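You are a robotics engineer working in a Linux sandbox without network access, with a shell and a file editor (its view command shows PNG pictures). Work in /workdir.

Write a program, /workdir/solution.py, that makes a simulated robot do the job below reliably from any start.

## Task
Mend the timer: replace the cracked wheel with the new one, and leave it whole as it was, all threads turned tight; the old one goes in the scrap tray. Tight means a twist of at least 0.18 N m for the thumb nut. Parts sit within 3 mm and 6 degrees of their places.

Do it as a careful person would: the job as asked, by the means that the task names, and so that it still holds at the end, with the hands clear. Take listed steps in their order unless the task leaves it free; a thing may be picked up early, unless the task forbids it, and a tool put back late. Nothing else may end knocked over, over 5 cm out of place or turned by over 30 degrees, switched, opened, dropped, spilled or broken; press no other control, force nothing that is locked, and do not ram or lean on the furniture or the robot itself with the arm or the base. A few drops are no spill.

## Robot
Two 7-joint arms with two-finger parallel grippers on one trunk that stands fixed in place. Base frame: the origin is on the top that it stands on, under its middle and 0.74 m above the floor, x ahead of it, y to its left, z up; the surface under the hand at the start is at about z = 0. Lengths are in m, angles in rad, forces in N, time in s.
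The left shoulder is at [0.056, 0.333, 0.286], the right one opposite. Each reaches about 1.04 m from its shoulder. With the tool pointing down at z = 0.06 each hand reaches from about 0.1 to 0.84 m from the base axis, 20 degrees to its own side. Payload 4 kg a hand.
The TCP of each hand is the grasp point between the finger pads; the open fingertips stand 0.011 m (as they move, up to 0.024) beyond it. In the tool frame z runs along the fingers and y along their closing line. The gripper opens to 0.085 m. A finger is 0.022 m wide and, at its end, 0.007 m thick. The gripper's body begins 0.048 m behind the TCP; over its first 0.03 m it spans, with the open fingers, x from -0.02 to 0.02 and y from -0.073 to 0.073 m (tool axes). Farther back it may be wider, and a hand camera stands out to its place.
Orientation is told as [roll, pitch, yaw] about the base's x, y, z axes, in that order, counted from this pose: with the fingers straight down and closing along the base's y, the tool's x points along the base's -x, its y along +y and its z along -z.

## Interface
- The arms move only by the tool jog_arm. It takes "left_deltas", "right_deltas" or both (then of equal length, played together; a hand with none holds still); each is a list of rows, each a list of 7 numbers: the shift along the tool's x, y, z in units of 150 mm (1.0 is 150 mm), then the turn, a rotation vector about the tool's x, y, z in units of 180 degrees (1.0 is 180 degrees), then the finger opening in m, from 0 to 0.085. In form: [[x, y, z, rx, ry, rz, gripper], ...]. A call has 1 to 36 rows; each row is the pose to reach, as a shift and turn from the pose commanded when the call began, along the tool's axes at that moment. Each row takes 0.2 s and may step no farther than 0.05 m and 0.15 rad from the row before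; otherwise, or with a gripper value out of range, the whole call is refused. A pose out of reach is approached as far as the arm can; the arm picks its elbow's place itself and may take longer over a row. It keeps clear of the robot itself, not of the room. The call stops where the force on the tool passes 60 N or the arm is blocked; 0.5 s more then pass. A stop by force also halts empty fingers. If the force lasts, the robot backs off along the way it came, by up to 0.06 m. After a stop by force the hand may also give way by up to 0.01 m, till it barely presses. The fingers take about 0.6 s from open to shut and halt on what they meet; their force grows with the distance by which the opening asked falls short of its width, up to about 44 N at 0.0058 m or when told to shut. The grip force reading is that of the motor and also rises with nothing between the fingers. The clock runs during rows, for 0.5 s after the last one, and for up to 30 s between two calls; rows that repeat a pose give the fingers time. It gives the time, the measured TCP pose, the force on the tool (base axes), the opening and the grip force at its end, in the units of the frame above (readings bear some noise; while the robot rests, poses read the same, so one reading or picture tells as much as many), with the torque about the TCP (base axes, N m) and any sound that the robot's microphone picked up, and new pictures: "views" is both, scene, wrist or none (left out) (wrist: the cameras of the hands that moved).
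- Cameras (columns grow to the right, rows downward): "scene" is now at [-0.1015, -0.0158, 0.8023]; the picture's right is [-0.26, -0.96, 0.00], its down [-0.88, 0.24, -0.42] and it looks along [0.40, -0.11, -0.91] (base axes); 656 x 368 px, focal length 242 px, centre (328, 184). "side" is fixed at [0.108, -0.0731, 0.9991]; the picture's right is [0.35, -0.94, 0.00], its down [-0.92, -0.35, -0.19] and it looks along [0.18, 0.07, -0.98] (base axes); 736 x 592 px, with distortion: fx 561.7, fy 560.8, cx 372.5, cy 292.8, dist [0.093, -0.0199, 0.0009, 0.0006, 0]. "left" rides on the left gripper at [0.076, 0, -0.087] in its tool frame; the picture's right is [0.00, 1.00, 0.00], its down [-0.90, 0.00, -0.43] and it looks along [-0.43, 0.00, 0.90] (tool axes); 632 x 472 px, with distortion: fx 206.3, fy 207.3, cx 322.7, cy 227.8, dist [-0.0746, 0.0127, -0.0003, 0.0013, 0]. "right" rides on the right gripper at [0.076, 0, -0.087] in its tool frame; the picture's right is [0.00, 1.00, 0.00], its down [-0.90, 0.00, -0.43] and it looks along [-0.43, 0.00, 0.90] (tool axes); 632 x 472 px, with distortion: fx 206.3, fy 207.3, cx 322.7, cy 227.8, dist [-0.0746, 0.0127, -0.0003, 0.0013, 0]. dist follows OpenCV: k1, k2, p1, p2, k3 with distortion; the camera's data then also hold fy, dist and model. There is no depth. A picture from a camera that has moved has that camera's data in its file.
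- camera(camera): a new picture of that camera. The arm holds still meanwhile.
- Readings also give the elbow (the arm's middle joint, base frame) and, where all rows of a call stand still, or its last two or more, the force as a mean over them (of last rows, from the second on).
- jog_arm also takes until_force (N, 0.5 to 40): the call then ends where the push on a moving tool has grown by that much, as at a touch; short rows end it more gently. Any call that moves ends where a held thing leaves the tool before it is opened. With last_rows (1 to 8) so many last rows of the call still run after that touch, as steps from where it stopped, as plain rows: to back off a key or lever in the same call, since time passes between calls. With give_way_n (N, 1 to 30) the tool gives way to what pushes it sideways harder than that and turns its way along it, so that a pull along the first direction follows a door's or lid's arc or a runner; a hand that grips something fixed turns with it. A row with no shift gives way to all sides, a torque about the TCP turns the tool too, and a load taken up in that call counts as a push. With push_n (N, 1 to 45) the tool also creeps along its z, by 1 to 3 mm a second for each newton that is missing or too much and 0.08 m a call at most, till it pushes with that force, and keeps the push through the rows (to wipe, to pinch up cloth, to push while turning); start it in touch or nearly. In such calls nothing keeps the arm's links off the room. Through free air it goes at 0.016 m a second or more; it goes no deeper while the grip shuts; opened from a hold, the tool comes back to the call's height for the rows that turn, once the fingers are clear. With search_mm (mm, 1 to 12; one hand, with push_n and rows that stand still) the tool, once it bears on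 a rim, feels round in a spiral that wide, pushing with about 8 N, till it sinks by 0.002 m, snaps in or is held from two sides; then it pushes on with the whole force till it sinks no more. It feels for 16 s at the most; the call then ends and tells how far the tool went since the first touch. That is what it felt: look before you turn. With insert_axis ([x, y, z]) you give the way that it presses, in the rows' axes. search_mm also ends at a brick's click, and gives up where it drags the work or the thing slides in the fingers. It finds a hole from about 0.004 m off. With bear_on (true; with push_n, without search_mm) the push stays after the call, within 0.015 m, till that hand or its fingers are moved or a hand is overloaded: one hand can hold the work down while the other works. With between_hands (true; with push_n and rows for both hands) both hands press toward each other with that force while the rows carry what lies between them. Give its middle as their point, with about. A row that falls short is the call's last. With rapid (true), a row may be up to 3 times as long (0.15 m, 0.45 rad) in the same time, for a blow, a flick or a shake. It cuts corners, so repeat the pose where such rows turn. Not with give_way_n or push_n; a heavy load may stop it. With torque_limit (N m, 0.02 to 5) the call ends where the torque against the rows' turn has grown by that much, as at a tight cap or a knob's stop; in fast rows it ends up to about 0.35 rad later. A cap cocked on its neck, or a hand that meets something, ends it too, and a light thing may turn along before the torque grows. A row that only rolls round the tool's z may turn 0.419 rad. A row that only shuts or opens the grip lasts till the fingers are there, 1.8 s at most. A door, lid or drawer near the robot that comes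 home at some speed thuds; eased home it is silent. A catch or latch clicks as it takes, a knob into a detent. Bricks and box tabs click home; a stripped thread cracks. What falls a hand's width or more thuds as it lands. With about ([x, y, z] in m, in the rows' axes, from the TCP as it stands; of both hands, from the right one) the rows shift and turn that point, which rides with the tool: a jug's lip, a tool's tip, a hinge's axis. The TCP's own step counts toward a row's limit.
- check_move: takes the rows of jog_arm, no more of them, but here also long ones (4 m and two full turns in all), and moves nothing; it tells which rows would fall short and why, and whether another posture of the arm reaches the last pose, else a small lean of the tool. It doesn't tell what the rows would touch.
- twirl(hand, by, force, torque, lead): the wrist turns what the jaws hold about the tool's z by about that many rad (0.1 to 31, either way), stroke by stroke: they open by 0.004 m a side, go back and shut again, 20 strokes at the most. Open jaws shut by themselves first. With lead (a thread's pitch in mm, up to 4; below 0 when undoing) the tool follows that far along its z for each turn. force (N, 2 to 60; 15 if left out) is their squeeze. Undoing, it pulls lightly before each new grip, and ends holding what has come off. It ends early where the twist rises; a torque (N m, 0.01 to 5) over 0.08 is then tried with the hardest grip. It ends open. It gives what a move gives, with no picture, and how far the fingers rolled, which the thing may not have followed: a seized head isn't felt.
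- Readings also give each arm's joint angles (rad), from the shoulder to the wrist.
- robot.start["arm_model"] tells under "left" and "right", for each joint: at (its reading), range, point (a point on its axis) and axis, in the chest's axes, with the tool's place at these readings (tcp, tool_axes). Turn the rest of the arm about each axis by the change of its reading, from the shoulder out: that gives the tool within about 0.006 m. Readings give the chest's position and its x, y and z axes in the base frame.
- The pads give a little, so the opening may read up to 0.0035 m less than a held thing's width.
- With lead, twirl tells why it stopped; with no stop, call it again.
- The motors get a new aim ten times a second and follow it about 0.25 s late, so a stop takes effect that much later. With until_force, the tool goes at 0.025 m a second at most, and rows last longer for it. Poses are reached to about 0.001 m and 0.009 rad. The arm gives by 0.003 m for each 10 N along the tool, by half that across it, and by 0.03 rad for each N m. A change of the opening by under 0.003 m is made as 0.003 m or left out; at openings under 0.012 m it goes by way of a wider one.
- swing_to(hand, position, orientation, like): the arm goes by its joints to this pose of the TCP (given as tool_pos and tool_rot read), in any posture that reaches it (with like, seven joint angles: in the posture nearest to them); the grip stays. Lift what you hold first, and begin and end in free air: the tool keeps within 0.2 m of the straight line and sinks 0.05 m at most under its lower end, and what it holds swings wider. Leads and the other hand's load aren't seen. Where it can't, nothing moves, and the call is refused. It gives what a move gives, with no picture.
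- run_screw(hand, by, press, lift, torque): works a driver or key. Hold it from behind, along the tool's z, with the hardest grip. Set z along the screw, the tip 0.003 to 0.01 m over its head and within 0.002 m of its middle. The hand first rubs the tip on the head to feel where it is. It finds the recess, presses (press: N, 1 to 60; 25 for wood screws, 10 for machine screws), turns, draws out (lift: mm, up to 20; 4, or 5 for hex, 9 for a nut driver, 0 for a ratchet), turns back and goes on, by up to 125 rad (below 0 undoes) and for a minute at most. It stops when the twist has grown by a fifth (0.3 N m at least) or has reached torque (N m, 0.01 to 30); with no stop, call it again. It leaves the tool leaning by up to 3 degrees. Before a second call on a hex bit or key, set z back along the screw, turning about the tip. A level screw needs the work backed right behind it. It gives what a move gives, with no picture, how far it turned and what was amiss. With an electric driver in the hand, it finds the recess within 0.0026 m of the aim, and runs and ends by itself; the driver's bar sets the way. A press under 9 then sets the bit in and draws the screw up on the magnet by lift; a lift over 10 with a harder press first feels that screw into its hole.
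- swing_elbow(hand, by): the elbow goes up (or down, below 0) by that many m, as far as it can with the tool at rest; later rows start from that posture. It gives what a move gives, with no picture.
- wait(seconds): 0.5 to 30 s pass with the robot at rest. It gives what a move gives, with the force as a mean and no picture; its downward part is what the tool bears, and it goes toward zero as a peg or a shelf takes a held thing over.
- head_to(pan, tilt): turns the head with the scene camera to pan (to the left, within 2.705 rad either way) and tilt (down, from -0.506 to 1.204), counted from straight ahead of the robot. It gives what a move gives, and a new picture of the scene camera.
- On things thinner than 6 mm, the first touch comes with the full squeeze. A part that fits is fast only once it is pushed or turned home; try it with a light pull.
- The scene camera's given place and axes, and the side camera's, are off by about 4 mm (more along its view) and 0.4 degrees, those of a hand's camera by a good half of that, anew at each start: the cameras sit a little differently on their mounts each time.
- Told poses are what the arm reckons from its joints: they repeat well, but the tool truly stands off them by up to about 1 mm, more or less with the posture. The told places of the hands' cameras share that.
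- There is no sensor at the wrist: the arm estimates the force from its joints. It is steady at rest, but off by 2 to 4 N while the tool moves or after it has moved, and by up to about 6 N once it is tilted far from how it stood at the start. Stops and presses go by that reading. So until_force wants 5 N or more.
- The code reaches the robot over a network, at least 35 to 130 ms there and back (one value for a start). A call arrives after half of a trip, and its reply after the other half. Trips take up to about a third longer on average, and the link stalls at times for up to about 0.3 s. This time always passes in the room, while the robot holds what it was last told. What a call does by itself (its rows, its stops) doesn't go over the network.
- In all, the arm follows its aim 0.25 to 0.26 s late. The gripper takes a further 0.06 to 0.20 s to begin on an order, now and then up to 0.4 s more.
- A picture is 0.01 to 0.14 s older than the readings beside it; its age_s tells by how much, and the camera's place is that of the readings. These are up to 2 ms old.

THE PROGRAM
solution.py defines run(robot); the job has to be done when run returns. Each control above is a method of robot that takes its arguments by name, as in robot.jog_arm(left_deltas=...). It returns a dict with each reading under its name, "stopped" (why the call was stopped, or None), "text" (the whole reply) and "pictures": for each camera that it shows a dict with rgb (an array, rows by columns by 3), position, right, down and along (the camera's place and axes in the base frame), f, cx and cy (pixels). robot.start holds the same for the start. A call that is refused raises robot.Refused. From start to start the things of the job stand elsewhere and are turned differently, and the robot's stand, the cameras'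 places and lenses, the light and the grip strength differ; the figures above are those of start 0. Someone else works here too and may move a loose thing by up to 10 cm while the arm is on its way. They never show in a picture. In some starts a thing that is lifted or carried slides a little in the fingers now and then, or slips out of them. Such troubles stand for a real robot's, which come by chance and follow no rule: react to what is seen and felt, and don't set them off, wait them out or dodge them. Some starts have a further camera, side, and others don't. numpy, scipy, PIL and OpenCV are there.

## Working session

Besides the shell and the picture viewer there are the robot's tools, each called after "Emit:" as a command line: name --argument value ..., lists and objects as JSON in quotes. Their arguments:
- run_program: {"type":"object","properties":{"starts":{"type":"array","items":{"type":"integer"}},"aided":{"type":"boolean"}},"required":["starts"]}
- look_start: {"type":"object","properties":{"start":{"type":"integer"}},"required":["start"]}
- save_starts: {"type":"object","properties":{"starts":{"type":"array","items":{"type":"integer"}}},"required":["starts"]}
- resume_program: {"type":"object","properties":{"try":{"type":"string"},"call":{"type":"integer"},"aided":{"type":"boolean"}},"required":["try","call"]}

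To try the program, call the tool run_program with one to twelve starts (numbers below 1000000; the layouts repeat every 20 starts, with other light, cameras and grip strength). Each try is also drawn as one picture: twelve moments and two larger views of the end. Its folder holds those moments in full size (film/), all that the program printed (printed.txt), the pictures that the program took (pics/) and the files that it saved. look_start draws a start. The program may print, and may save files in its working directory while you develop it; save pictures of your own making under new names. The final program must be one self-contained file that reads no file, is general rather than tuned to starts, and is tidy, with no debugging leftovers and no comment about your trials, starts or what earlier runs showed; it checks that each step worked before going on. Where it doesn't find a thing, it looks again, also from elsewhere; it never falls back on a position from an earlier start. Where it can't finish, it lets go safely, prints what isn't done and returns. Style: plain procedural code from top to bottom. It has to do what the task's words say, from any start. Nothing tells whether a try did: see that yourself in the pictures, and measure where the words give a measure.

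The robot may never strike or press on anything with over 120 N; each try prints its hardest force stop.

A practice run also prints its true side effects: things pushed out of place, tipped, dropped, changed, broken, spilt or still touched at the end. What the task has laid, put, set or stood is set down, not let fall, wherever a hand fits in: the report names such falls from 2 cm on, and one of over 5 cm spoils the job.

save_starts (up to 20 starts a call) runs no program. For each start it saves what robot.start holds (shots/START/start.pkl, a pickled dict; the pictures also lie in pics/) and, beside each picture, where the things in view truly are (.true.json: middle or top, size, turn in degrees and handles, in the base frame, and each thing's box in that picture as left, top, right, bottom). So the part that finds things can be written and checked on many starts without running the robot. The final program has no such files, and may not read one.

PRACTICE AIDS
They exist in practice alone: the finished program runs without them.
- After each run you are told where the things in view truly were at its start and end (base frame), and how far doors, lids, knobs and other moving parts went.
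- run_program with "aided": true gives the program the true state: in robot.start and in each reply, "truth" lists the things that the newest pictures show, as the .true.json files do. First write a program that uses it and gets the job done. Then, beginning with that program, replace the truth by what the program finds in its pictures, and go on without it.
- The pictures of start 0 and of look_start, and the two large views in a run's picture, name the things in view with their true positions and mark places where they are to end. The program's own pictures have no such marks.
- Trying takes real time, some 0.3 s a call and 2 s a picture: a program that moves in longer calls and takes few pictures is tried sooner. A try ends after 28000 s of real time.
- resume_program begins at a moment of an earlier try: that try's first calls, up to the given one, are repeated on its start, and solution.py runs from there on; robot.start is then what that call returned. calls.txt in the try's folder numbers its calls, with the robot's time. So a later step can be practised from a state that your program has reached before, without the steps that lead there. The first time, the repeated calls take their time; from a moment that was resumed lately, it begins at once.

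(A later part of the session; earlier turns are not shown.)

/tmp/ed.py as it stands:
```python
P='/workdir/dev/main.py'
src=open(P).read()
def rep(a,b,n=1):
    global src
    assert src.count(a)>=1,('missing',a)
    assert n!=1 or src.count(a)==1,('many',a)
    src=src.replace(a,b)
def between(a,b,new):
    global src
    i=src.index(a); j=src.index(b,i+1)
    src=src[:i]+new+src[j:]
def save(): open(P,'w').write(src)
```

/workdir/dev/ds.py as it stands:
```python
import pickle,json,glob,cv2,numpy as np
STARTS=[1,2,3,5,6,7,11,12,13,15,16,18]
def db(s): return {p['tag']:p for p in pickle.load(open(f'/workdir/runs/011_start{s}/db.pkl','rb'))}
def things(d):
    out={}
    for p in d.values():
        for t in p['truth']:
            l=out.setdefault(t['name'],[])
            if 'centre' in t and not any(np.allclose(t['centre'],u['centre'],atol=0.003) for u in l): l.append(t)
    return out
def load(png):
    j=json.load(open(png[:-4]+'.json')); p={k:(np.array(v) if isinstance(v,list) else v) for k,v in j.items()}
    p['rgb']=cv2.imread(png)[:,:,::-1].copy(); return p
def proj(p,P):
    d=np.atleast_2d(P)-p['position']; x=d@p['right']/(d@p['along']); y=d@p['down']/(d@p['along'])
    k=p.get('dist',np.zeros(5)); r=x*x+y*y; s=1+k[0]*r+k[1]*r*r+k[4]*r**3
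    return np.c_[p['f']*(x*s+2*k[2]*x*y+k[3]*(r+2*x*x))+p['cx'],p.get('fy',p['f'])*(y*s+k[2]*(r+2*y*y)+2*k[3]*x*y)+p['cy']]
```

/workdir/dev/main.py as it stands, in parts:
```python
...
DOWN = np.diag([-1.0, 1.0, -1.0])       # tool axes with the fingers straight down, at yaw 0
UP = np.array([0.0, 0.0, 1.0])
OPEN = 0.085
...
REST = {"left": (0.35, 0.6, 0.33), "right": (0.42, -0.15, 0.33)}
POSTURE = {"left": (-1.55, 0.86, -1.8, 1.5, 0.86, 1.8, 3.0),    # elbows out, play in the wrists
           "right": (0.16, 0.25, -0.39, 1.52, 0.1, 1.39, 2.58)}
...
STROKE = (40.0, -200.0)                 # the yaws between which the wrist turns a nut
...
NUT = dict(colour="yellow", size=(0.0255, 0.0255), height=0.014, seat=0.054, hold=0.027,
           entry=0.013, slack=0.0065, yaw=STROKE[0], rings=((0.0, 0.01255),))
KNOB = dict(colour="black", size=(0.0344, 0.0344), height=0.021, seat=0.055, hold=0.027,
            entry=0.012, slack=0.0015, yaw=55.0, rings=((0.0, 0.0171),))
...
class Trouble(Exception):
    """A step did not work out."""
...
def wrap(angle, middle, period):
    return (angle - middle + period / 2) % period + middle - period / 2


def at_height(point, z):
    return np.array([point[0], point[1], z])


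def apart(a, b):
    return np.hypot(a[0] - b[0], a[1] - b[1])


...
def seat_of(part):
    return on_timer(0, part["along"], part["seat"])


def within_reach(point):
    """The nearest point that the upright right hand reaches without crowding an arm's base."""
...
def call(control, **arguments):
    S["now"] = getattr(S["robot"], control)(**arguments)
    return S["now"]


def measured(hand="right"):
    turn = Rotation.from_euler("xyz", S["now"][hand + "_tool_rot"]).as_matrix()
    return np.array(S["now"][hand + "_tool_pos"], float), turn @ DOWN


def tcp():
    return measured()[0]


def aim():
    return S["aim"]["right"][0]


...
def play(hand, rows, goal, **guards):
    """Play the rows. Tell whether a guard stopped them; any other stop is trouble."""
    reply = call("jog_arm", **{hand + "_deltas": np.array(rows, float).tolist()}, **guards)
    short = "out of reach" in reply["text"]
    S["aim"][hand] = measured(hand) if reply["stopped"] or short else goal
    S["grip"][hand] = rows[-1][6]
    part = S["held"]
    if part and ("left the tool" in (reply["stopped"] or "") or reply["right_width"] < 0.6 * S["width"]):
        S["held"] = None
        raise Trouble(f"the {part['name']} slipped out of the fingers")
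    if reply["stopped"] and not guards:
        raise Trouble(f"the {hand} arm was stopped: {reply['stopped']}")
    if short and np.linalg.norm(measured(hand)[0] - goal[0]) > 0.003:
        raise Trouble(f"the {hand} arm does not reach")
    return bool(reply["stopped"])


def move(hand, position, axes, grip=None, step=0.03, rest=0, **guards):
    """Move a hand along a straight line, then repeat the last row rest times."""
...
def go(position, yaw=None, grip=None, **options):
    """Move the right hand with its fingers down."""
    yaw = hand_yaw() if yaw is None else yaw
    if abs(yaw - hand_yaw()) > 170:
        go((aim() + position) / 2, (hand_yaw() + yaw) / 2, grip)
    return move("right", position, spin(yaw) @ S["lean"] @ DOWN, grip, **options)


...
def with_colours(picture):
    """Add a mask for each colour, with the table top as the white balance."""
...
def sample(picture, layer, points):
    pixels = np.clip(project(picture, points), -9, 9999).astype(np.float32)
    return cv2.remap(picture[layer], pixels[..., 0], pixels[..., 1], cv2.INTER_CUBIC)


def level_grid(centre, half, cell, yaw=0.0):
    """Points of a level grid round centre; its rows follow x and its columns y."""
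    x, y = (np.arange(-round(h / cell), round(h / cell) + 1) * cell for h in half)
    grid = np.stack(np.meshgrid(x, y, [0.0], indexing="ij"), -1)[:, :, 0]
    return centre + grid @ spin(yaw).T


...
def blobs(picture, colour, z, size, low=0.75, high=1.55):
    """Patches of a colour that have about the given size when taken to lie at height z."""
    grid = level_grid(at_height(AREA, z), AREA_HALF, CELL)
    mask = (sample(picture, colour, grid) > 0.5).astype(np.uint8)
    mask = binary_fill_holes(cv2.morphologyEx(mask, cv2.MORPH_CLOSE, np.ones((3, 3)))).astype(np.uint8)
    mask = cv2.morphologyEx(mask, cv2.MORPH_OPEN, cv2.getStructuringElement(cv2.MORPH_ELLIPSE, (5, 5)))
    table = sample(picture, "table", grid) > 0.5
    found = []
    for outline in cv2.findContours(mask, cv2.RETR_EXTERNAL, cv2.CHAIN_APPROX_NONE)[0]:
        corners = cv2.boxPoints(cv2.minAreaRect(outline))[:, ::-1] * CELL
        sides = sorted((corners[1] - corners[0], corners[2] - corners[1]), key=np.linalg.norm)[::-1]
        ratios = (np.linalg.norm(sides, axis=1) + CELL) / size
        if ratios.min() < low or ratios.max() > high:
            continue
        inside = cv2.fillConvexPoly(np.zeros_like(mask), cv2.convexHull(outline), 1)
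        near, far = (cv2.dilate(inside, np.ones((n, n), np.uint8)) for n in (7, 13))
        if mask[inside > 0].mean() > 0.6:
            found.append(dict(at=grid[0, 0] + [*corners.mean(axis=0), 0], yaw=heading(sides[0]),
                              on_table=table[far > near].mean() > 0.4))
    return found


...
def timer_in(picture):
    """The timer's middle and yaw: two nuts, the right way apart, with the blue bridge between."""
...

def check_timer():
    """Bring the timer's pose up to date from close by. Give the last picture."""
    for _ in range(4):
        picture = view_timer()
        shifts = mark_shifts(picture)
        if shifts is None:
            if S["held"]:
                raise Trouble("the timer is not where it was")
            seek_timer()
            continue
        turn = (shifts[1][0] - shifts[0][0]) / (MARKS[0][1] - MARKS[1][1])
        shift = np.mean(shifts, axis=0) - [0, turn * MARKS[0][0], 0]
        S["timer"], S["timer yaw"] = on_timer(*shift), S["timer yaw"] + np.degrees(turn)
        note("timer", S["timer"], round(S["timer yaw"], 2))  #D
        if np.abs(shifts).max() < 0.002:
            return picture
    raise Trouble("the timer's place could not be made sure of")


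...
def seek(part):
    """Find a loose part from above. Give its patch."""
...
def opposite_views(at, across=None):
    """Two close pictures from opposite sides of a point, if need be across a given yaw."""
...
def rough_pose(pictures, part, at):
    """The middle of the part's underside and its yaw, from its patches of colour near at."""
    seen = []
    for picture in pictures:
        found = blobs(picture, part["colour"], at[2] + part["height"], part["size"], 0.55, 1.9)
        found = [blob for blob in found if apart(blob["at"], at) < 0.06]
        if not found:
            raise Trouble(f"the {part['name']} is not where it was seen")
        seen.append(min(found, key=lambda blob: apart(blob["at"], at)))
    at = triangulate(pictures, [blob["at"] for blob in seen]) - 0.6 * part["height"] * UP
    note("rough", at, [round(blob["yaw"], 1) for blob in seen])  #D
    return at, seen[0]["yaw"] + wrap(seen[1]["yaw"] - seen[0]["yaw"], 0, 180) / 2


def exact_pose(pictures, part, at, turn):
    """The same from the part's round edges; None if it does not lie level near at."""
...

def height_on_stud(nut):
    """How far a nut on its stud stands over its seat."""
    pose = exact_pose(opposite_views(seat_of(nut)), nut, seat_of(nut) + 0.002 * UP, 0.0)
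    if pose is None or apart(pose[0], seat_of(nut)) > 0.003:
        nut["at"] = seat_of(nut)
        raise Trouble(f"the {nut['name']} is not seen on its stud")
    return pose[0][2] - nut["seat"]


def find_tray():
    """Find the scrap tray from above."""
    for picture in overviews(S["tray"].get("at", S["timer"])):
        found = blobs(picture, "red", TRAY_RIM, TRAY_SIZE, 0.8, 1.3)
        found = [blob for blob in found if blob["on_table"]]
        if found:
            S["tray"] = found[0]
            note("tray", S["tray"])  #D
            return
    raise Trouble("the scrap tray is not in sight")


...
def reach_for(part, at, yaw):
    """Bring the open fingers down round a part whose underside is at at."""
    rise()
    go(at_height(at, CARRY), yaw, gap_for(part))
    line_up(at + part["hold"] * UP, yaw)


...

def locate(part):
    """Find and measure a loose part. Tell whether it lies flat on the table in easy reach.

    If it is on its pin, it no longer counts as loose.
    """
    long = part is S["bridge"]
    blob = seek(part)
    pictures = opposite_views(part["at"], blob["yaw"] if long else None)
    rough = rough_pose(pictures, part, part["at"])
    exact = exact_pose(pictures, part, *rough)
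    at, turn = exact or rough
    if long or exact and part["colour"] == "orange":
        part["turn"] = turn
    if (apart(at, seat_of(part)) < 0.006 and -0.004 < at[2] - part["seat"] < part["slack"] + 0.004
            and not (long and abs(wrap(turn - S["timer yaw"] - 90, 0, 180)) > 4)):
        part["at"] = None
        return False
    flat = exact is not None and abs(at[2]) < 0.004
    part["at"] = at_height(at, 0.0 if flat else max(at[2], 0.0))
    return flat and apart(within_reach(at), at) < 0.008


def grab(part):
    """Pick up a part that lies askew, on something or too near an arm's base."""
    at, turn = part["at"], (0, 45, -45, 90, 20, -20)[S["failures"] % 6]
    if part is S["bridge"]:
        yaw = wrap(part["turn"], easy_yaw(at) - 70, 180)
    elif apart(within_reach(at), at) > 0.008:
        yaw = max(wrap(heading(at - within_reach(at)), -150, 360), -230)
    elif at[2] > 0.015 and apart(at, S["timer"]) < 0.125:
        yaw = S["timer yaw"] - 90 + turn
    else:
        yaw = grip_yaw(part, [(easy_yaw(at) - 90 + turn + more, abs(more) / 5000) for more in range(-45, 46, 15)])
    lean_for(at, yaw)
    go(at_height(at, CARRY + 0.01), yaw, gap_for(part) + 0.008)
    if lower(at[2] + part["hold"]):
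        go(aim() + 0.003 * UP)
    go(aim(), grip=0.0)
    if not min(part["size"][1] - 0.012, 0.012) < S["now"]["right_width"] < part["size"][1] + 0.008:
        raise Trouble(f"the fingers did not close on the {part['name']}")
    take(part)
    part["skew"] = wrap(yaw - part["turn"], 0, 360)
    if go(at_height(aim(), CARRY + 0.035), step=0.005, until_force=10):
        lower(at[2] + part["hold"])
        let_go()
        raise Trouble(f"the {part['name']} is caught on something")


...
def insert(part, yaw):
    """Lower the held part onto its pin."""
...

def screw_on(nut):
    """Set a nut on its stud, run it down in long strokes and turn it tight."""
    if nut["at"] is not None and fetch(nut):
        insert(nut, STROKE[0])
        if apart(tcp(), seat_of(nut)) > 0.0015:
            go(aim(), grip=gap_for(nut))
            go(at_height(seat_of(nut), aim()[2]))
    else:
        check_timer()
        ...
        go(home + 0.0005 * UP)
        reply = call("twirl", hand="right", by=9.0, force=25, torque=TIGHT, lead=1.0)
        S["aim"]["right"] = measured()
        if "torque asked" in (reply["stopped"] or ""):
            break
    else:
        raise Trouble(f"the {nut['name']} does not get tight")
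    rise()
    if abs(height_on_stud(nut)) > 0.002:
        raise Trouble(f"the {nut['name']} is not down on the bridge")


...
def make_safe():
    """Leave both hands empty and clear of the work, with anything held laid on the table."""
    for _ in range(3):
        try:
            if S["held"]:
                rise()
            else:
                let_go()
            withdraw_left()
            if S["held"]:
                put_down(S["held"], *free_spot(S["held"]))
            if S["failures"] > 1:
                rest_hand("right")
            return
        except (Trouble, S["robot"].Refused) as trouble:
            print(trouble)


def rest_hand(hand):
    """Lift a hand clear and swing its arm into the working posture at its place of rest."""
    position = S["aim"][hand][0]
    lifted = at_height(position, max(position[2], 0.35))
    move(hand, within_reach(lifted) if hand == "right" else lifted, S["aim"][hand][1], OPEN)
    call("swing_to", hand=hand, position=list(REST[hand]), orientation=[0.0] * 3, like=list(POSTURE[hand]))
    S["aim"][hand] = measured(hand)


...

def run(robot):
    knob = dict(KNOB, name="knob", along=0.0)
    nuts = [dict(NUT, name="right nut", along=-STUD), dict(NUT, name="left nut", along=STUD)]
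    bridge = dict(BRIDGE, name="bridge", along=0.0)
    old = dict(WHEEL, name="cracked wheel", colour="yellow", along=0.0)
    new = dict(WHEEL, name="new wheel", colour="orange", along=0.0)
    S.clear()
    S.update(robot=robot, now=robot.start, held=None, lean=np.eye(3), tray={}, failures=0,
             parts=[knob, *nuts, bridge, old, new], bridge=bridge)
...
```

```bash
cd /workdir && cat > /tmp/e2.py <<'E'
exec(open('/tmp/ed.py').read())
between('def rest_hand(hand):','def run(robot)','''def take_posture(hand):
    """Swing an arm into its working posture, with the hand at its place of rest."""
    call("swing_to", hand=hand, position=list(REST[hand]), orientation=[0.0] * 3, like=list(POSTURE[hand]))
    S["aim"][hand] = measured(hand)


def rest_right():
    go(within_reach(at_height(aim(), REST["right"][2])))
    go(REST["right"], 0, OPEN)


def get_ready():
    for hand in REST:
        position = S["aim"][hand][0]
        move(hand, [position[0] - 0.04, position[1], max(position[2], 0.35)], DOWN)
    move("left", REST["left"], DOWN)
    take_posture("left")
    call("head_to", pan=0.0, tilt=1.15)


''')
rep('''                rest_hand("right")
''','''                rest_right()
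                take_posture("right")
''')
rep('''        rest_hand("right")
''','''        rest_right()
''')
save()
E
python /tmp/e2.py && dev/build && cat > /tmp/o4.py <<'E'
import sys; sys.path.insert(0,'/workdir/dev')
from ds import *
import main as M, time
M.note=lambda *a:None
S=M.S
np.set_printoptions(precision=3,suppress=True,linewidth=200)
for s in STARTS:
    d=db(s); th=things(d); p=M.with_colours(d['high'])
    t=M.timer_in(p); tr=M.blobs(p,'red',M.TRAY_RIM,M.TRAY_SIZE,.8,1.3); w=M.blobs(p,'orange',0.014,(.052,.052)); k=M.blobs(p,'black',0.021,M.KNOB['size']); n=M.blobs(p,'yellow',0.014,M.NUT['size'])
    print(s,t[0][:2]-th['token timer chassis'][0]['centre'][:2],[b['at'][:2]-th['scrap tray'][0]['centre'][:2] for b in tr],[b['at'][:2]-th['new wheel'][0]['centre'][:2] for b in w if b['on_table']],'K',[b['at'][:2]-t[0][:2] for b in k],'N',len(n))
E
python /tmp/o4.py
```

```text
1154 solution.py
1 [0.002 0.001] [array([0.002, 0.005])] [array([0.001, 0.001])] K [array([0.287, 0.095]), array([ 0.287, -0.297]), array([0.26, 0.15]), array([ 0.22 , -0.038]), array([0.188, 0.153])] N 2
2 [ 0.002 -0.001] [array([0.001, 0.004])] [array([ 0.002, -0.   ])] K [array([0.285, 0.087]), array([0.241, 0.014])] N 2
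3 [ 0.002 -0.002] [array([0.001, 0.004])] [array([ 0.002, -0.001])] K [array([ 0.285, -0.299]), array([0.226, 0.168])] N 2
5 [-0.001 -0.002] [array([-0.004,  0.002])] [array([ 0., -0.])] K [array([0.286, 0.038])] N 2
6 [ 0.003 -0.004] [array([0.003, 0.004])] [array([ 0.007, -0.004])] K [array([ 0.258, -0.061]), array([ 0.185, -0.03 ])] N 3
7 [ 0.005 -0.   ] [array([0.006, 0.004])] [array([ 0.003, -0.001])] K [array([0.287, 0.092]), array([ 0.285, -0.283])] N 2
11 [-0.003 -0.002] [array([-0.002,  0.004])] [array([-0.002, -0.001])] K [array([0.239, 0.15 ])] N 2
12 [ 0.003 -0.004] [array([ 0.002, -0.003])] [array([ 0.001, -0.006])] K [] N 2
13 [ 0.    -0.002] [array([-0.002,  0.005])] [array([-0.001,  0.   ])] K [array([ 0.312, -0.053]), array([ 0.244, -0.014])] N 2
15 [-0.003  0.001] [array([-0.002,  0.004])] [array([-0.003,  0.   ])] K [array([ 0.24 , -0.063])] N 3
16 [-0.001 -0.004] [array([-0.001, -0.003])] [array([-0.001, -0.004])] K [array([0.302, 0.019]), array([0.239, 0.05 ]), array([ 0.203, -0.141])] N 2
18 [ 0.001 -0.001] [array([-0.003,  0.002])] [array([-0.002, -0.001])] K [array([ 0.296, -0.049]), array([ 0.229, -0.011]), array([ 0.188, -0.248])] N 2
```

```bash
cd /workdir && cat > /tmp/o5.py <<'E'
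import sys; sys.path.insert(0,'/workdir/dev')
from ds import *
import main as M
ims=[]
for s in (1,3,6,12,16,18):
    d=db(s); th=things(d); p=M.with_colours(d['high']); t=M.timer_in(p)[0]
    g=M.level_grid(t+[0,0,0.05],(0.09,0.12),0.001)
    rgb=np.clip(M.sample(p,'rgb',g),0,255); m=M.sample(p,'black',g)>0.5
    gain=M.TABLE_COLOUR/np.median(p['rgb'][p['table']>0],axis=0)
    v=(rgb*gain).max(2); c=rgb.copy(); c[v<85]=(255,0,255); c[v<70]=(255,0,0); c[v<55]=(255,255,0); c[v<40]=(0,255,255)
    ims.append(np.vstack([rgb,c]).astype(np.uint8))
cv2.imwrite('v/a.png',np.hstack(ims)[:,:,::-1])
E
python /tmp/o5.py
```

```text
(no output)
```

View /workdir/v/a.png

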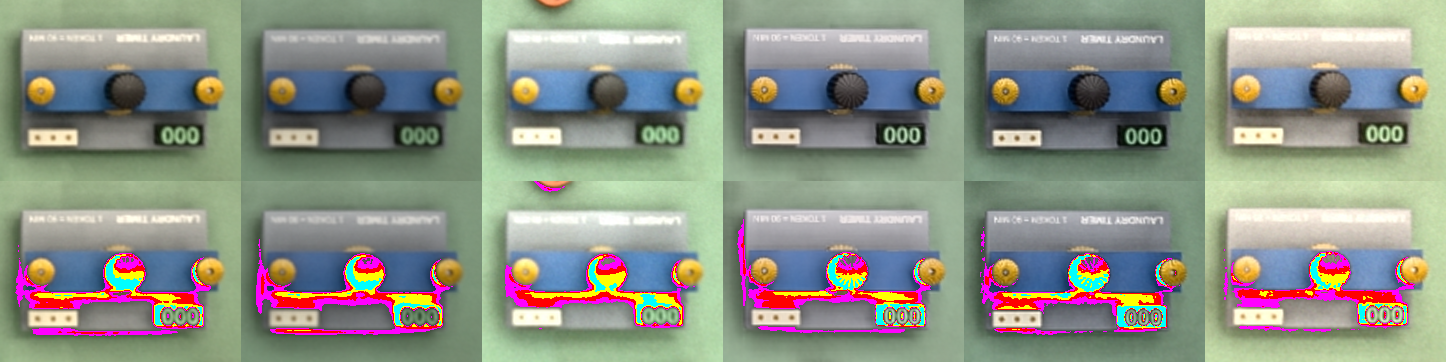

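```bash
cd /workdir && cat > /tmp/e3.py <<'E'
exec(open('/tmp/ed.py').read())
rep('''    mask = cv2.morphologyEx(mask, cv2.MORPH_OPEN, cv2.getStructuringElement(cv2.MORPH_ELLIPSE, (5, 5)))
''','''    thinnest = cv2.getStructuringElement(cv2.MORPH_ELLIPSE, (5, 5) if size[1] < 0.03 else (9, 9))
    mask = cv2.morphologyEx(mask, cv2.MORPH_OPEN, thinnest)
''')
rep('''        S["held"] = None
        raise Trouble(f"the {part['name']} slipped''','''        S["held"], part["at"] = None, at_height(tcp(), 0)
        raise Trouble(f"the {part['name']} slipped''')
rep('''    """The middle of the part's underside and its yaw, from its patches of colour near at."""''','''    """The middle of the part's underside and its yaw, from its patches near at; else None."""''')
rep('''        if not found:
            raise Trouble(f"the {part['name']} is not where it was seen")
        seen.append''','''        if not found:
            return None
        seen.append''')
between('def height_on_stud(nut):','def find_tray','''def height_on_pin(part):
    """How far a part on its pin stands over its seat; None if it is not seen there."""
    seat, turn = seat_of(part), S["timer yaw"] + 90
    if part is S["bridge"]:
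        pose = rough_pose(opposite_views(seat, turn), part, seat)
        pose = pose if pose and abs(wrap(pose[1] - turn, 0, 180)) < 4 else None
    else:
        pose = exact_pose(opposite_views(seat), part, seat + part["slack"] / 3 * UP, turn)
    if pose and apart(pose[0], seat) < 0.005 and -0.004 < pose[0][2] - seat[2] < part["slack"] + 0.004:
        return pose[0][2] - seat[2]
    return None


''')
between('def locate(part):','def grab(part)','''def locate(part):
    """Find and measure a loose part. Tell whether it lies flat on the table in easy reach.

    If it is on its pin, it no longer counts as loose.
    """
    if apart(part["at"], seat_of(part)) < 0.02 and height_on_pin(part) is not None:
        part["at"] = None
        return False
    blob = seek(part)
    pictures = opposite_views(part["at"], blob["yaw"] if part is S["bridge"] else None)
    rough = rough_pose(pictures, part, part["at"])
    if rough is None:
        raise Trouble(f"the {part['name']} is not where it was seen")
    exact = exact_pose(pictures, part, *rough)
    at, turn = exact or rough
    if part["colour"] in ("blue", "orange"):
        part["turn"] = turn
    flat = exact is not None and abs(at[2]) < 0.004
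    part["at"] = at_height(at, 0.0 if flat else max(at[2], 0.0))
    return flat and apart(within_reach(at), at) < 0.008


''')
rep('''        check_timer()
        reach_for(nut, seat_of(nut) + max(height_on_stud(nut), 0) * UP, STROKE[0])
''','''        check_timer()
        reach_for(nut, seat_of(nut) + max(nut_height(nut), 0) * UP, STROKE[0])
''')
rep('abs(height_on_stud(nut))','abs(nut_height(nut))')
rep('''def screw_on(nut):''','''def nut_height(nut):
    height = height_on_pin(nut)
    if height is None:
        nut["at"] = seat_of(nut)
        raise Trouble(f"the {nut['name']} is not seen on its stud")
    return height


def screw_on(nut):''')
save()
E
python /tmp/e3.py && dev/build && python /tmp/o4.py | cut -c1-200
```

```text
1167 solution.py
1 [0.002 0.001] [array([0.002, 0.005])] [array([0.001, 0.001])] K [array([ 0.29 , -0.296]), array([0.287, 0.095]), array([0.188, 0.153]), array([0.008, 0.013])] N 2
2 [ 0.002 -0.001] [array([0.001, 0.004])] [array([ 0.002, -0.   ])] K [array([0.286, 0.086]), array([0.243, 0.013])] N 2
3 [ 0.002 -0.002] [array([0.001, 0.004])] [array([ 0.002, -0.001])] K [array([ 0.286, -0.299]), array([0.226, 0.167])] N 2
5 [-0.001 -0.002] [array([-0.004,  0.002])] [array([ 0., -0.])] K [array([0.006, 0.014])] N 2
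6 [ 0.003 -0.004] [array([0.003, 0.003])] [array([ 0.007, -0.004])] K [array([ 0.257, -0.061]), array([ 0.185, -0.03 ])] N 3
7 [ 0.005 -0.   ] [array([0.006, 0.004])] [array([ 0.003, -0.001])] K [array([ 0.289, -0.282]), array([0.287, 0.092])] N 2
11 [-0.003 -0.002] [array([-0.002,  0.004])] [array([-0.002, -0.001])] K [array([0.039, 0.044])] N 2
12 [ 0.003 -0.004] [array([ 0.002, -0.003])] [array([ 0.001, -0.006])] K [array([0.339, 0.18 ]), array([0.008, 0.012])] N 2
13 [ 0.    -0.002] [array([-0.002,  0.005])] [array([-0.001,  0.   ])] K [array([ 0.312, -0.053]), array([ 0.244, -0.014])] N 2
15 [-0.003  0.001] [array([-0.002,  0.004])] [array([-0.003,  0.   ])] K [array([ 0.241, -0.063])] N 3
16 [-0.001 -0.004] [array([-0.001, -0.003])] [array([-0.001, -0.004])] K [array([0.303, 0.02 ]), array([0.24, 0.05])] N 2
18 [ 0.001 -0.001] [array([-0.003,  0.002])] [array([-0.002, -0.001])] K [array([ 0.296, -0.049]), array([ 0.229, -0.011]), array([ 0.189, -0.247]), array([0.007, 0.014])] N 2
```

Emit:
run_program --starts '[4,10,15,5,8,14,17,19,7,11,13,18]' --aided true

```text
start 4: the program ran to its end; ended at 923 s after 403 calls; force stops 0; side effects: none; picture: runs/015_start4/film.png
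truly, at the start (base frame, m): timer bridge middle [0.29, 0.15, 0.05], turned -90.0 degrees; new wheel middle [0.214, -0.055, 0.007], turned 167.0 degrees; thumb nut middle [0.29, 0.23, 0.061], turned -90.0 degrees; thumb nut middle [0.29, 0.07, 0.061], turned -90.0 degrees; winding knob middle [0.29, 0.15, 0.066], turned -90.0 degrees; cracked wheel middle [0.29, 0.15, 0.037], turned -90.0 degrees; meter scrap top [0.383, -0.088, 0.004], turned 96.0 degrees; scrap tray middle [0.383, -0.088, 0.015], turned 96.0 degrees; leaflet middle [0.64, 0.035, 0.133], turned -89.0 degrees; token timer chassis middle [0.29, 0.15, 0.034], turned -90.0 degrees; repairs book middle [0.65, 0.67, 0.007], turned -10.0 degrees
truly, at the end (base frame, m): timer bridge middle [0.291, 0.15, 0.05], turned -89.0 degrees; new wheel middle [0.291, 0.149, 0.037], turned 90.0 degrees; thumb nut middle [0.291, 0.229, 0.061], turned 162.0 degrees; thumb nut middle [0.291, 0.069, 0.061], turned 127.0 degrees; winding knob middle [0.291, 0.149, 0.066], turned -90.0 degrees; cracked wheel middle [0.382, -0.089, 0.011], turned 6.0 degrees; meter scrap top [0.383, -0.088, 0.004], turned 96.0 degrees; scrap tray middle [0.383, -0.088, 0.015], turned 96.0 degrees; leaflet middle [0.64, 0.035, 0.133], turned -89.0 degrees; repairs book middle [0.65, 0.67, 0.007], turned -10.0 degrees; porch mug middle [0.65, -0.4, 0.048], turned 50.0 degrees
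fit the new wheel: the fingers did not close on the new wheel
The timer is mended.

start 10: the program ran to its end; ended at 891 s after 389 calls; force stops 0; side effects: none; picture: runs/015_start10/film.png
truly, at the start (base frame, m): timer bridge middle [0.29, 0.1, 0.05], turned -90.0 degrees; ratchet gear middle [0.29, 0.145, 0.037], turned -90.0 degrees; new wheel middle [0.43, 0.087, 0.007], turned 86.0 degrees; timer gear middle [0.29, 0.053, 0.037], turned -90.0 degrees; thumb nut middle [0.29, 0.18, 0.061], turned -90.0 degrees; thumb nut middle [0.29, 0.02, 0.061], turned -90.0 degrees; winding knob middle [0.29, 0.1, 0.066], turned -90.0 degrees; cracked wheel middle [0.29, 0.1, 0.037], turned -90.0 degrees; meter scrap top [0.306, -0.198, 0.004], turned -131.0 degrees; leaflet middle [0.635, 0.236, 0.133], turned -94.0 degrees; scrap tray middle [0.306, -0.198, 0.015], turned -131.0 degrees; repairs book middle [0.65, 0.62, 0.007], turned -10.0 degrees; token timer chassis middle [0.29, 0.1, 0.034], turned -90.0 degrees; porch mug middle [0.65, -0.45, 0.048], turned 50.0 degrees
truly, at the end (base frame, m): timer bridge middle [0.292, 0.099, 0.05], turned -90.0 degrees; ratchet gear middle [0.291, 0.144, 0.037], turned -89.0 degrees; new wheel middle [0.292, 0.099, 0.037], turned 90.0 degrees; timer gear middle [0.292, 0.052, 0.037], turned -89.0 degrees; thumb nut middle [0.29, 0.179, 0.061], turned 175.0 degrees; thumb nut middle [0.292, 0.019, 0.061], turned 178.0 degrees; winding knob middle [0.291, 0.099, 0.066], turned -90.0 degrees; cracked wheel middle [0.306, -0.198, 0.011], turned -40.0 degrees; meter scrap top [0.306, -0.198, 0.004], turned -131.0 degrees; scrap tray middle [0.306, -0.198, 0.015], turned -131.0 degrees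; token timer chassis middle [0.291, 0.099, 0.034], turned -89.0 degrees; repairs book middle [0.65, 0.62, 0.007], turned -10.0 degrees
The timer is mended.

start 15: the program ran to its end; ended at 1153 s after 515 calls; force stops 0; side effects: none; picture: runs/015_start15/film.png
truly, at the start (base frame, m): timer bridge middle [0.19, 0.2, 0.05], turned -90.0 degrees; ratchet gear middle [0.19, 0.245, 0.037], turned -90.0 degrees; new wheel middle [0.251, 0.011, 0.007], turned 48.0 degrees; timer gear middle [0.19, 0.153, 0.037], turned -90.0 degrees; thumb nut middle [0.19, 0.28, 0.061], turned -90.0 degrees; thumb nut middle [0.19, 0.12, 0.061], turned -90.0 degrees; winding knob middle [0.19, 0.2, 0.066], turned -90.0 degrees; cracked wheel middle [0.19, 0.2, 0.037], turned -90.0 degrees; meter scrap top [0.22, -0.13, 0.004], turned -90.0 degrees; leaflet middle [0.463, 0.081, 0.133], turned -92.0 degrees; scrap tray middle [0.22, -0.13, 0.015], turned -90.0 degrees; repairs book middle [0.55, 0.72, 0.007], turned -10.0 degrees; token timer chassis middle [0.19, 0.2, 0.034], turned -90.0 degrees
truly, at the end (base frame, m): timer bridge middle [0.22, 0.188, 0.05], turned -89.0 degrees; ratchet gear middle [0.22, 0.233, 0.037], turned -89.0 degrees; new wheel middle [0.221, 0.188, 0.037], turned 90.0 degrees; timer gear middle [0.222, 0.141, 0.037], turned -89.0 degrees; thumb nut middle [0.22, 0.268, 0.061], turned 150.0 degrees; thumb nut middle [0.223, 0.108, 0.061], turned 166.0 degrees; winding knob middle [0.162, 0.029, 0.011], turned 32.0 degrees; cracked wheel middle [0.22, -0.13, 0.011], turned 0.0 degrees; meter scrap top [0.22, -0.13, 0.004], turned -90.0 degrees; leaflet middle [0.463, 0.081, 0.133], turned -92.0 degrees; porch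 mug middle [0.55, -0.35, 0.048], turned 50.0 degrees; scrap tray middle [0.22, -0.13, 0.015], turned -90.0 degrees; repairs book middle [0.55, 0.72, 0.007], turned -10.0 degrees
press the knob on: the knob is not where it was seen
press the knob on: the knob does not lie flat
press the knob on: the knob is not where it was seen
press the knob on: the knob is not where it was seen
press the knob on: the knob does not lie flat
press the knob on: the knob is not where it was seen
press the knob on: the knob is not where it was seen
Not done: press the knob on; slide the timer back

start 5: the program ran to its end; ended at 862 s after 393 calls; force stops 0; side effects: none; picture: runs/015_start5/film.png
truly, at the start (base frame, m): timer bridge middle [0.24, 0.05, 0.05], turned -90.0 degrees; ratchet gear middle [0.24, 0.095, 0.037], turned -90.0 degrees; new wheel middle [0.111, -0.076, 0.007], turned 106.0 degrees; timer gear middle [0.24, 0.003, 0.037], turned -90.0 degrees; thumb nut middle [0.24, 0.13, 0.061], turned -90.0 degrees; thumb nut middle [0.24, -0.03, 0.061], turned -90.0 degrees; winding knob middle [0.24, 0.05, 0.066], turned -90.0 degrees; cracked wheel middle [0.24, 0.05, 0.037], turned -90.0 degrees; meter scrap top [0.324, -0.177, 0.004], turned -155.0 degrees; leaflet middle [0.558, 0.026, 0.133], turned -83.0 degrees; scrap tray middle [0.324, -0.177, 0.015], turned -155.0 degrees; porch mug middle [0.6, -0.5, 0.048], turned 50.0 degrees; token timer chassis middle [0.24, 0.05, 0.034], turned -90.0 degrees; repairs book middle [0.6, 0.57, 0.007], turned -10.0 degrees
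truly, at the end (base frame, m): timer bridge middle [0.241, 0.049, 0.05], turned -91.0 degrees; ratchet gear middle [0.241, 0.094, 0.037], turned -90.0 degrees; new wheel middle [0.241, 0.049, 0.037], turned 89.0 degrees; timer gear middle [0.241, 0.002, 0.037], turned -90.0 degrees; thumb nut middle [0.241, 0.129, 0.061], turned 144.0 degrees; thumb nut middle [0.241, -0.031, 0.061], turned 168.0 degrees; winding knob middle [0.241, 0.049, 0.066], turned -91.0 degrees; cracked wheel middle [0.323, -0.177, 0.011], turned -66.0 degrees; meter scrap top [0.324, -0.177, 0.004], turned -155.0 degrees; leaflet middle [0.558, 0.026, 0.133], turned -83.0 degrees; scrap tray middle [0.324, -0.177, 0.015], turned -155.0 degrees; repairs book middle [0.6, 0.57, 0.007], turned -10.0 degrees; token timer chassis middle [0.241, 0.049, 0.034], turned -90.0 degrees
screw the right nut on: the right nut is not where it was seen
The timer is mended.

start 8: the program ran to its end; ended at 936 s after 409 calls; force stops 0; side effects: none; picture: runs/015_start8/film.png
truly, at the start (base frame, m): timer bridge middle [0.29, 0.1, 0.05], turned -90.0 degrees; ratchet gear middle [0.29, 0.145, 0.037], turned -90.0 degrees; new wheel middle [0.158, -0.143, 0.007], turned 127.0 degrees; timer gear middle [0.29, 0.053, 0.037], turned -90.0 degrees; thumb nut middle [0.29, 0.18, 0.061], turned -90.0 degrees; thumb nut middle [0.29, 0.02, 0.061], turned -90.0 degrees; winding knob middle [0.29, 0.1, 0.066], turned -90.0 degrees; cracked wheel middle [0.29, 0.1, 0.037], turned -90.0 degrees; meter scrap top [0.349, -0.134, 0.004], turned 164.0 degrees; leaflet middle [0.514, 0.17, 0.133], turned -96.0 degrees; scrap tray middle [0.349, -0.134, 0.015], turned 164.0 degrees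; token timer chassis middle [0.29, 0.1, 0.034], turned -90.0 degrees
truly, at the end (base frame, m): timer bridge middle [0.289, 0.1, 0.05], turned -90.0 degrees; ratchet gear middle [0.29, 0.145, 0.037], turned -90.0 degrees; new wheel middle [0.29, 0.1, 0.037], turned -90.0 degrees; timer gear middle [0.29, 0.053, 0.037], turned -90.0 degrees; thumb nut middle [0.29, 0.18, 0.061], turned 174.0 degrees; thumb nut middle [0.29, 0.02, 0.061], turned 130.0 degrees; winding knob middle [0.29, 0.1, 0.066], turned -90.0 degrees; cracked wheel middle [0.348, -0.134, 0.011], turned -105.0 degrees; meter scrap top [0.349, -0.134, 0.004], turned 164.0 degrees; scrap tray middle [0.349, -0.134, 0.015], turned 164.0 degrees; leaflet middle [0.514, 0.17, 0.133], turned -96.0 degrees; token timer chassis middle [0.29, 0.1, 0.034], turned -90.0 degrees; repairs book middle [0.65, 0.62, 0.007], turned -10.0 degrees
The timer is mended.

start 14: the program ran to its end; ended at 829 s after 390 calls; force stops 0; side effects: none; picture: runs/015_start14/film.png
truly, at the start (base frame, m): timer bridge middle [0.29, 0.1, 0.05], turned -90.0 degrees; ratchet gear middle [0.29, 0.145, 0.037], turned -90.0 degrees; new wheel middle [0.327, -0.085, 0.007], turned 128.0 degrees; timer gear middle [0.29, 0.053, 0.037], turned -90.0 degrees; thumb nut middle [0.29, 0.18, 0.061], turned -90.0 degrees; thumb nut middle [0.29, 0.02, 0.061], turned -90.0 degrees; winding knob middle [0.29, 0.1, 0.066], turned -90.0 degrees; cracked wheel middle [0.29, 0.1, 0.037], turned -90.0 degrees; meter scrap top [0.32, -0.23, 0.004], turned -90.0 degrees; leaflet middle [0.533, 0.027, 0.133], turned -91.0 degrees; token timer chassis middle [0.29, 0.1, 0.034], turned -90.0 degrees;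 scrap tray middle [0.32, -0.23, 0.015], turned -90.0 degrees
truly, at the end (base frame, m): timer bridge middle [0.288, 0.099, 0.05], turned -90.0 degrees; ratchet gear middle [0.289, 0.144, 0.037], turned -90.0 degrees; new wheel middle [0.288, 0.099, 0.037], turned 91.0 degrees; timer gear middle [0.289, 0.052, 0.037], turned -90.0 degrees; thumb nut middle [0.289, 0.18, 0.061], turned 170.0 degrees; thumb nut middle [0.289, 0.02, 0.061], turned 150.0 degrees; winding knob middle [0.261, 0.27, 0.011], turned -145.0 degrees; cracked wheel middle [0.318, -0.23, 0.011], turned 0.0 degrees; meter scrap top [0.32, -0.23, 0.004], turned -90.0 degrees; token timer chassis middle [0.289, 0.1, 0.034], turned -90.0 degrees; leaflet middle [0.533, 0.027, 0.133], turned -91.0 degrees; scrap tray middle [0.32, -0.23, 0.015], turned -90.0 degrees; repairs book middle [0.65, 0.62, 0.007], turned -10.0 degrees
screw the right nut on: the fingers did not close on the right nut
screw the right nut on: the right nut is not seen on its stud
the right arm does not reach
the right arm does not reach
the right arm does not reach
screw the right nut on: the right arm does not reach
the right arm does not reach
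the right arm does not reach
the right arm does not reach
screw the right nut on: the right arm does not reach
the right arm does not reach
the right arm does not reach
the right arm does not reach
screw the right nut on: the right arm does not reach
the right arm does not reach
the right arm does not reach
the right arm does not reach
screw the right nut on: the right arm does not reach
the right arm does not reach
the right arm does not reach
the right arm does not reach
screw the right nut on: the right arm does not reach
the right arm does not reach
the right arm does not reach
the right arm does not reach
the right arm does not reach
Not done: screw the right nut on; press the knob on; slide the timer back

start 17: the program ran to its end; ended at 825 s after 389 calls; force stops 0; side effects: none; picture: runs/015_start17/film.png
truly, at the start (base frame, m): timer bridge middle [0.29, 0.1, 0.05], turned -90.0 degrees; new wheel middle [0.356, -0.103, 0.007], turned 35.0 degrees; timer gear middle [0.29, 0.053, 0.037], turned -90.0 degrees; thumb nut middle [0.29, 0.18, 0.061], turned -90.0 degrees; thumb nut middle [0.29, 0.02, 0.061], turned -90.0 degrees; winding knob middle [0.29, 0.1, 0.066], turned -90.0 degrees; cracked wheel middle [0.29, 0.1, 0.037], turned -90.0 degrees; meter scrap top [0.32, -0.23, 0.004], turned -90.0 degrees; leaflet middle [0.608, 0.028, 0.133], turned -74.0 degrees; token timer chassis middle [0.29, 0.1, 0.034], turned -90.0 degrees; scrap tray middle [0.32, -0.23, 0.015], turned -90.0 degrees
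truly, at the end (base frame, m): timer bridge middle [0.291, 0.099, 0.05], turned -90.0 degrees; new wheel middle [0.291, 0.099, 0.037], turned 89.0 degrees; timer gear middle [0.291, 0.052, 0.037], turned -90.0 degrees; thumb nut middle [0.29, 0.179, 0.061], turned -179.0 degrees; thumb nut middle [0.291, 0.019, 0.061], turned 176.0 degrees; winding knob middle [0.353, -0.121, 0.011], turned 32.0 degrees; cracked wheel middle [0.319, -0.231, 0.011], turned 0.0 degrees; meter scrap top [0.32, -0.235, 0.004], turned -89.0 degrees; scrap tray middle [0.32, -0.235, 0.015], turned -89.0 degrees; leaflet middle [0.608, 0.028, 0.133], turned -74.0 degrees; token timer chassis middle [0.29, 0.099, 0.034], turned -90.0 degrees; repairs book middle [0.65, 0.62, 0.007], turned -10.0 degrees
press the knob on: the right arm does not reach
press the knob on: the right arm does not reach
the right arm does not reach
the right arm does not reach
the right arm does not reach
press the knob on: the right arm does not reach
the right arm does not reach
the right arm does not reach
the right arm does not reach
press the knob on: the right arm does not reach
the right arm does not reach
the right arm does not reach
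the right arm does not reach
press the knob on: the right arm does not reach
the right arm does not reach
the right arm does not reach
the right arm does not reach
press the knob on: the right arm does not reach
the right arm does not reach
press the knob on: the knob slipped out of the fingers
Not done: press the knob on; slide the timer back

start 19: the program ran to its end; ended at 886 s after 387 calls; force stops 0; side effects: none; picture: runs/015_start19/film.png
truly, at the start (base frame, m): timer bridge middle [0.29, 0.1, 0.05], turned -90.0 degrees; ratchet gear middle [0.29, 0.145, 0.037], turned -90.0 degrees; new wheel middle [0.206, -0.11, 0.007], turned -58.0 degrees; timer gear middle [0.29, 0.053, 0.037], turned -90.0 degrees; thumb nut middle [0.29, 0.18, 0.061], turned -90.0 degrees; thumb nut middle [0.29, 0.02, 0.061], turned -90.0 degrees; winding knob middle [0.29, 0.1, 0.066], turned -90.0 degrees; cracked wheel middle [0.29, 0.1, 0.037], turned -90.0 degrees; meter scrap top [0.32, -0.23, 0.004], turned -90.0 degrees; leaflet middle [0.58, 0.165, 0.133], turned -109.0 degrees; token timer chassis middle [0.29, 0.1, 0.034], turned -90.0 degrees; scrap tray middle [0.32, -0.23, 0.015], turned -90.0 degrees
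truly, at the end (base frame, m): timer bridge middle [0.291, 0.1, 0.05], turned -90.0 degrees; ratchet gear middle [0.29, 0.145, 0.037], turned -90.0 degrees; new wheel middle [0.291, 0.1, 0.037], turned -89.0 degrees; timer gear middle [0.291, 0.053, 0.037], turned -90.0 degrees; thumb nut middle [0.29, 0.18, 0.061], turned 173.0 degrees; thumb nut middle [0.291, 0.02, 0.061], turned 161.0 degrees; winding knob middle [0.291, 0.1, 0.066], turned -90.0 degrees; cracked wheel middle [0.323, -0.23, 0.011], turned -8.0 degrees; meter scrap top [0.32, -0.23, 0.004], turned -90.0 degrees; scrap tray middle [0.32, -0.23, 0.015], turned -90.0 degrees; token timer chassis middle [0.291, 0.1, 0.034], turned -90.0 degrees; leaflet middle [0.58, 0.165, 0.133], turned -109.0 degrees; repairs book middle [0.65, 0.62, 0.007], turned -10.0 degrees
The timer is mended.

start 7: the program ran to its end; ended at 1158 s after 514 calls; force stops 0; side effects: none; picture: runs/015_start7/film.png
truly, at the start (base frame, m): timer bridge middle [0.29, 0.1, 0.05], turned -90.0 degrees; ratchet gear middle [0.29, 0.145, 0.037], turned -90.0 degrees; new wheel middle [0.409, 0.114, 0.007], turned -4.0 degrees; timer gear middle [0.29, 0.053, 0.037], turned -90.0 degrees; thumb nut middle [0.29, 0.18, 0.061], turned -90.0 degrees; thumb nut middle [0.29, 0.02, 0.061], turned -90.0 degrees; winding knob middle [0.29, 0.1, 0.066], turned -90.0 degrees; cracked wheel middle [0.29, 0.1, 0.037], turned -90.0 degrees; meter scrap top [0.214, -0.12, 0.004], turned 162.0 degrees; token timer chassis middle [0.29, 0.1, 0.034], turned -90.0 degrees; leaflet middle [0.623, 0.073, 0.133], turned -87.0 degrees; scrap tray middle [0.214, -0.12, 0.015], turned 162.0 degrees; repairs book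 middle [0.65, 0.62, 0.007], turned -10.0 degrees
truly, at the end (base frame, m): timer bridge middle [0.288, 0.1, 0.05], turned -90.0 degrees; ratchet gear middle [0.289, 0.144, 0.037], turned -90.0 degrees; new wheel middle [0.289, 0.1, 0.037], turned 90.0 degrees; timer gear middle [0.289, 0.052, 0.037], turned -90.0 degrees; thumb nut middle [0.29, 0.179, 0.061], turned 159.0 degrees; thumb nut middle [0.289, 0.019, 0.061], turned 167.0 degrees; winding knob middle [0.289, 0.099, 0.066], turned -31.0 degrees; cracked wheel middle [0.213, -0.12, 0.011], turned -108.0 degrees; meter scrap top [0.214, -0.12, 0.004], turned 162.0 degrees; scrap tray middle [0.214, -0.12, 0.015], turned 162.0 degrees; leaflet middle [0.623, 0.073, 0.133], turned -87.0 degrees; token timer chassis middle [0.289, 0.099, 0.034], turned -90.0 degrees; repairs book middle [0.65, 0.62, 0.007], turned -10.0 degrees
press the knob on: the knob slipped out of the fingers
press the knob on: the knob does not lie flat
press the knob on: the knob did not go onto its pin
The timer is mended.

start 11: the program ran to its end; ended at 441 s after 210 calls; force stops 0; side effects: none; picture: runs/015_start11/film.png
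truly, at the start (base frame, m): timer bridge middle [0.29, 0.15, 0.05], turned -90.0 degrees; ratchet gear middle [0.29, 0.195, 0.037], turned -90.0 degrees; new wheel middle [0.28, -0.012, 0.007], turned -61.0 degrees; timer gear middle [0.29, 0.103, 0.037], turned -90.0 degrees; thumb nut middle [0.29, 0.23, 0.061], turned -90.0 degrees; thumb nut middle [0.29, 0.07, 0.061], turned -90.0 degrees; winding knob middle [0.29, 0.15, 0.066], turned -90.0 degrees; cracked wheel middle [0.29, 0.15, 0.037], turned -90.0 degrees; meter scrap top [0.32, -0.18, 0.004], turned -90.0 degrees; scrap tray middle [0.32, -0.18, 0.015], turned -90.0 degrees; leaflet middle [0.551, 0.211, 0.133], turned -102.0 degrees; token timer chassis middle [0.29, 0.15, 0.034], turned -90.0 degrees; repairs book middle [0.65, 0.67, 0.007], turned -10.0 degrees
truly, at the end (base frame, m): timer bridge middle [0.29, 0.149, 0.05], turned -90.0 degrees; ratchet gear middle [0.29, 0.194, 0.037], turned -90.0 degrees; new wheel middle [0.28, -0.012, 0.007], turned -61.0 degrees; timer gear middle [0.29, 0.102, 0.037], turned -90.0 degrees; thumb nut middle [0.38, 0.368, 0.012], turned 50.0 degrees; thumb nut middle [0.18, -0.009, 0.007], turned 109.0 degrees; winding knob middle [0.371, -0.02, 0.011], turned -145.0 degrees; cracked wheel middle [0.29, 0.149, 0.037], turned -90.0 degrees; meter scrap top [0.32, -0.18, 0.004], turned -90.0 degrees; leaflet middle [0.551, 0.211, 0.133], turned -102.0 degrees; token timer chassis middle [0.29, 0.149, 0.034], turned -90.0 degrees; repairs book middle [0.65, 0.67, 0.007], turned -10.0 degrees
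take the left nut off: the left nut slipped out of the fingers
take the left nut off: the left nut slipped out of the fingers
take the left nut off: the left nut slipped out of the fingers
the right arm does not reach
the right arm does not reach
the right arm does not reach
take the left nut off: the right arm does not reach
the right arm does not reach
the right arm does not reach
the right arm does not reach
take the left nut off: the right arm does not reach
the right arm does not reach
the right arm does not reach
the right arm does not reach
take the left nut off: the right arm does not reach
the right arm does not reach
the right arm does not reach
the right arm does not reach
take the left nut off: the right arm does not reach
the right arm does not reach
the right arm does not reach
the right arm does not reach
the right arm does not reach
Not done: take the left nut off; take the bridge off; put the cracked wheel in the scrap tray; fit the new wheel; fit the bridge; screw the left nut on; screw the right nut on; press the knob on; slide the timer back

start 13: the program ran to its end; ended at 1262 s after 553 calls; force stops 0; side effects: none; picture: runs/015_start13/film.png
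truly, at the start (base frame, m): timer bridge middle [0.24, 0.15, 0.05], turned -90.0 degrees; ratchet gear middle [0.24, 0.195, 0.037], turned -90.0 degrees; new wheel middle [0.275, -0.056, 0.007], turned 73.0 degrees; timer gear middle [0.24, 0.103, 0.037], turned -90.0 degrees; thumb nut middle [0.24, 0.23, 0.061], turned -90.0 degrees; thumb nut middle [0.24, 0.07, 0.061], turned -90.0 degrees; winding knob middle [0.24, 0.15, 0.066], turned -90.0 degrees; cracked wheel middle [0.24, 0.15, 0.037], turned -90.0 degrees; meter scrap top [0.27, -0.18, 0.004], turned -90.0 degrees; leaflet middle [0.51, 0.068, 0.133], turned -99.0 degrees; scrap tray middle [0.27, -0.18, 0.015], turned -90.0 degrees; repairs book middle [0.6, 0.67, 0.007], turned -10.0 degrees; token timer chassis middle [0.24, 0.15, 0.034], turned -90.0 degrees; porch mug middle [0.6, -0.4, 0.048], turned 50.0 degrees
truly, at the end (base frame, m): timer bridge middle [0.241, 0.149, 0.05], turned -90.0 degrees; ratchet gear middle [0.24, 0.194, 0.037], turned -90.0 degrees; new wheel middle [0.241, 0.149, 0.037], turned 85.0 degrees; timer gear middle [0.24, 0.102, 0.037], turned -90.0 degrees; thumb nut middle [0.24, 0.229, 0.061], turned 131.0 degrees; thumb nut middle [0.24, 0.069, 0.061], turned 127.0 degrees; winding knob middle [0.276, -0.01, 0.011], turned -24.0 degrees; cracked wheel middle [0.269, -0.18, 0.011], turned 6.0 degrees; meter scrap top [0.27, -0.18, 0.004], turned -90.0 degrees; leaflet middle [0.51, 0.068, 0.133], turned -99.0 degrees; scrap tray middle [0.27, -0.18, 0.015], turned -90.0 degrees; repairs book middle [0.6, 0.67, 0.007], turned -10.0 degrees; porch mug middle [0.6, -0.4, 0.048], turned 50.0 degrees
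fit the new wheel: the fingers did not close on the new wheel
press the knob on: the knob does not lie flat
press the knob on: the knob does not lie flat
press the knob on: the knob does not lie flat
press the knob on: the knob does not lie flat
press the knob on: the knob does not lie flat
press the knob on: the knob does not lie flat
press the knob on: the knob does not lie flat
Not done: press the knob on; slide the timer back

start 18: the program ran to its end; ended at 943 s after 439 calls; force stops 0; side effects: none; picture: runs/015_start18/film.png
truly, at the start (base frame, m): timer bridge middle [0.29, 0.1, 0.05], turned -90.0 degrees; ratchet gear middle [0.29, 0.145, 0.037], turned -90.0 degrees; new wheel middle [0.321, -0.061, 0.007], turned -123.0 degrees; timer gear middle [0.29, 0.053, 0.037], turned -90.0 degrees; thumb nut middle [0.29, 0.18, 0.061], turned -90.0 degrees; thumb nut middle [0.29, 0.02, 0.061], turned -90.0 degrees; winding knob middle [0.29, 0.1, 0.066], turned -90.0 degrees; cracked wheel middle [0.29, 0.1, 0.037], turned -90.0 degrees; meter scrap top [0.32, -0.23, 0.004], turned -90.0 degrees; leaflet middle [0.547, 0.02, 0.133], turned -98.0 degrees; token timer chassis middle [0.29, 0.1, 0.034], turned -90.0 degrees; scrap tray middle [0.32, -0.23, 0.015], turned -90.0 degrees
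truly, at the end (base frame, m): timer bridge middle [0.291, 0.1, 0.05], turned -90.0 degrees; ratchet gear middle [0.29, 0.144, 0.037], turned -90.0 degrees; new wheel middle [0.291, 0.099, 0.037], turned -96.0 degrees; timer gear middle [0.29, 0.052, 0.037], turned -90.0 degrees; thumb nut middle [0.29, 0.179, 0.061], turned 169.0 degrees; thumb nut middle [0.29, 0.019, 0.061], turned 177.0 degrees; winding knob middle [0.29, 0.099, 0.066], turned -91.0 degrees; cracked wheel middle [0.32, -0.23, 0.011], turned 6.0 degrees; meter scrap top [0.32, -0.23, 0.004], turned -90.0 degrees; leaflet middle [0.547, 0.02, 0.133], turned -98.0 degrees; scrap tray middle [0.32, -0.23, 0.015], turned -90.0 degrees; token timer chassis middle [0.29, 0.099, 0.034], turned -90.0 degrees; repairs book middle [0.65, 0.62, 0.007], turned -10.0 degrees
take the left nut off: the left nut slipped out of the fingers
take the left nut off: the left nut is not where it was seen
the right arm does not reach
the right arm does not reach
the right arm does not reach
screw the right nut on: the right nut is not where it was seen
screw the right nut on: the right nut is not where it was seen
The timer is mended.
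```

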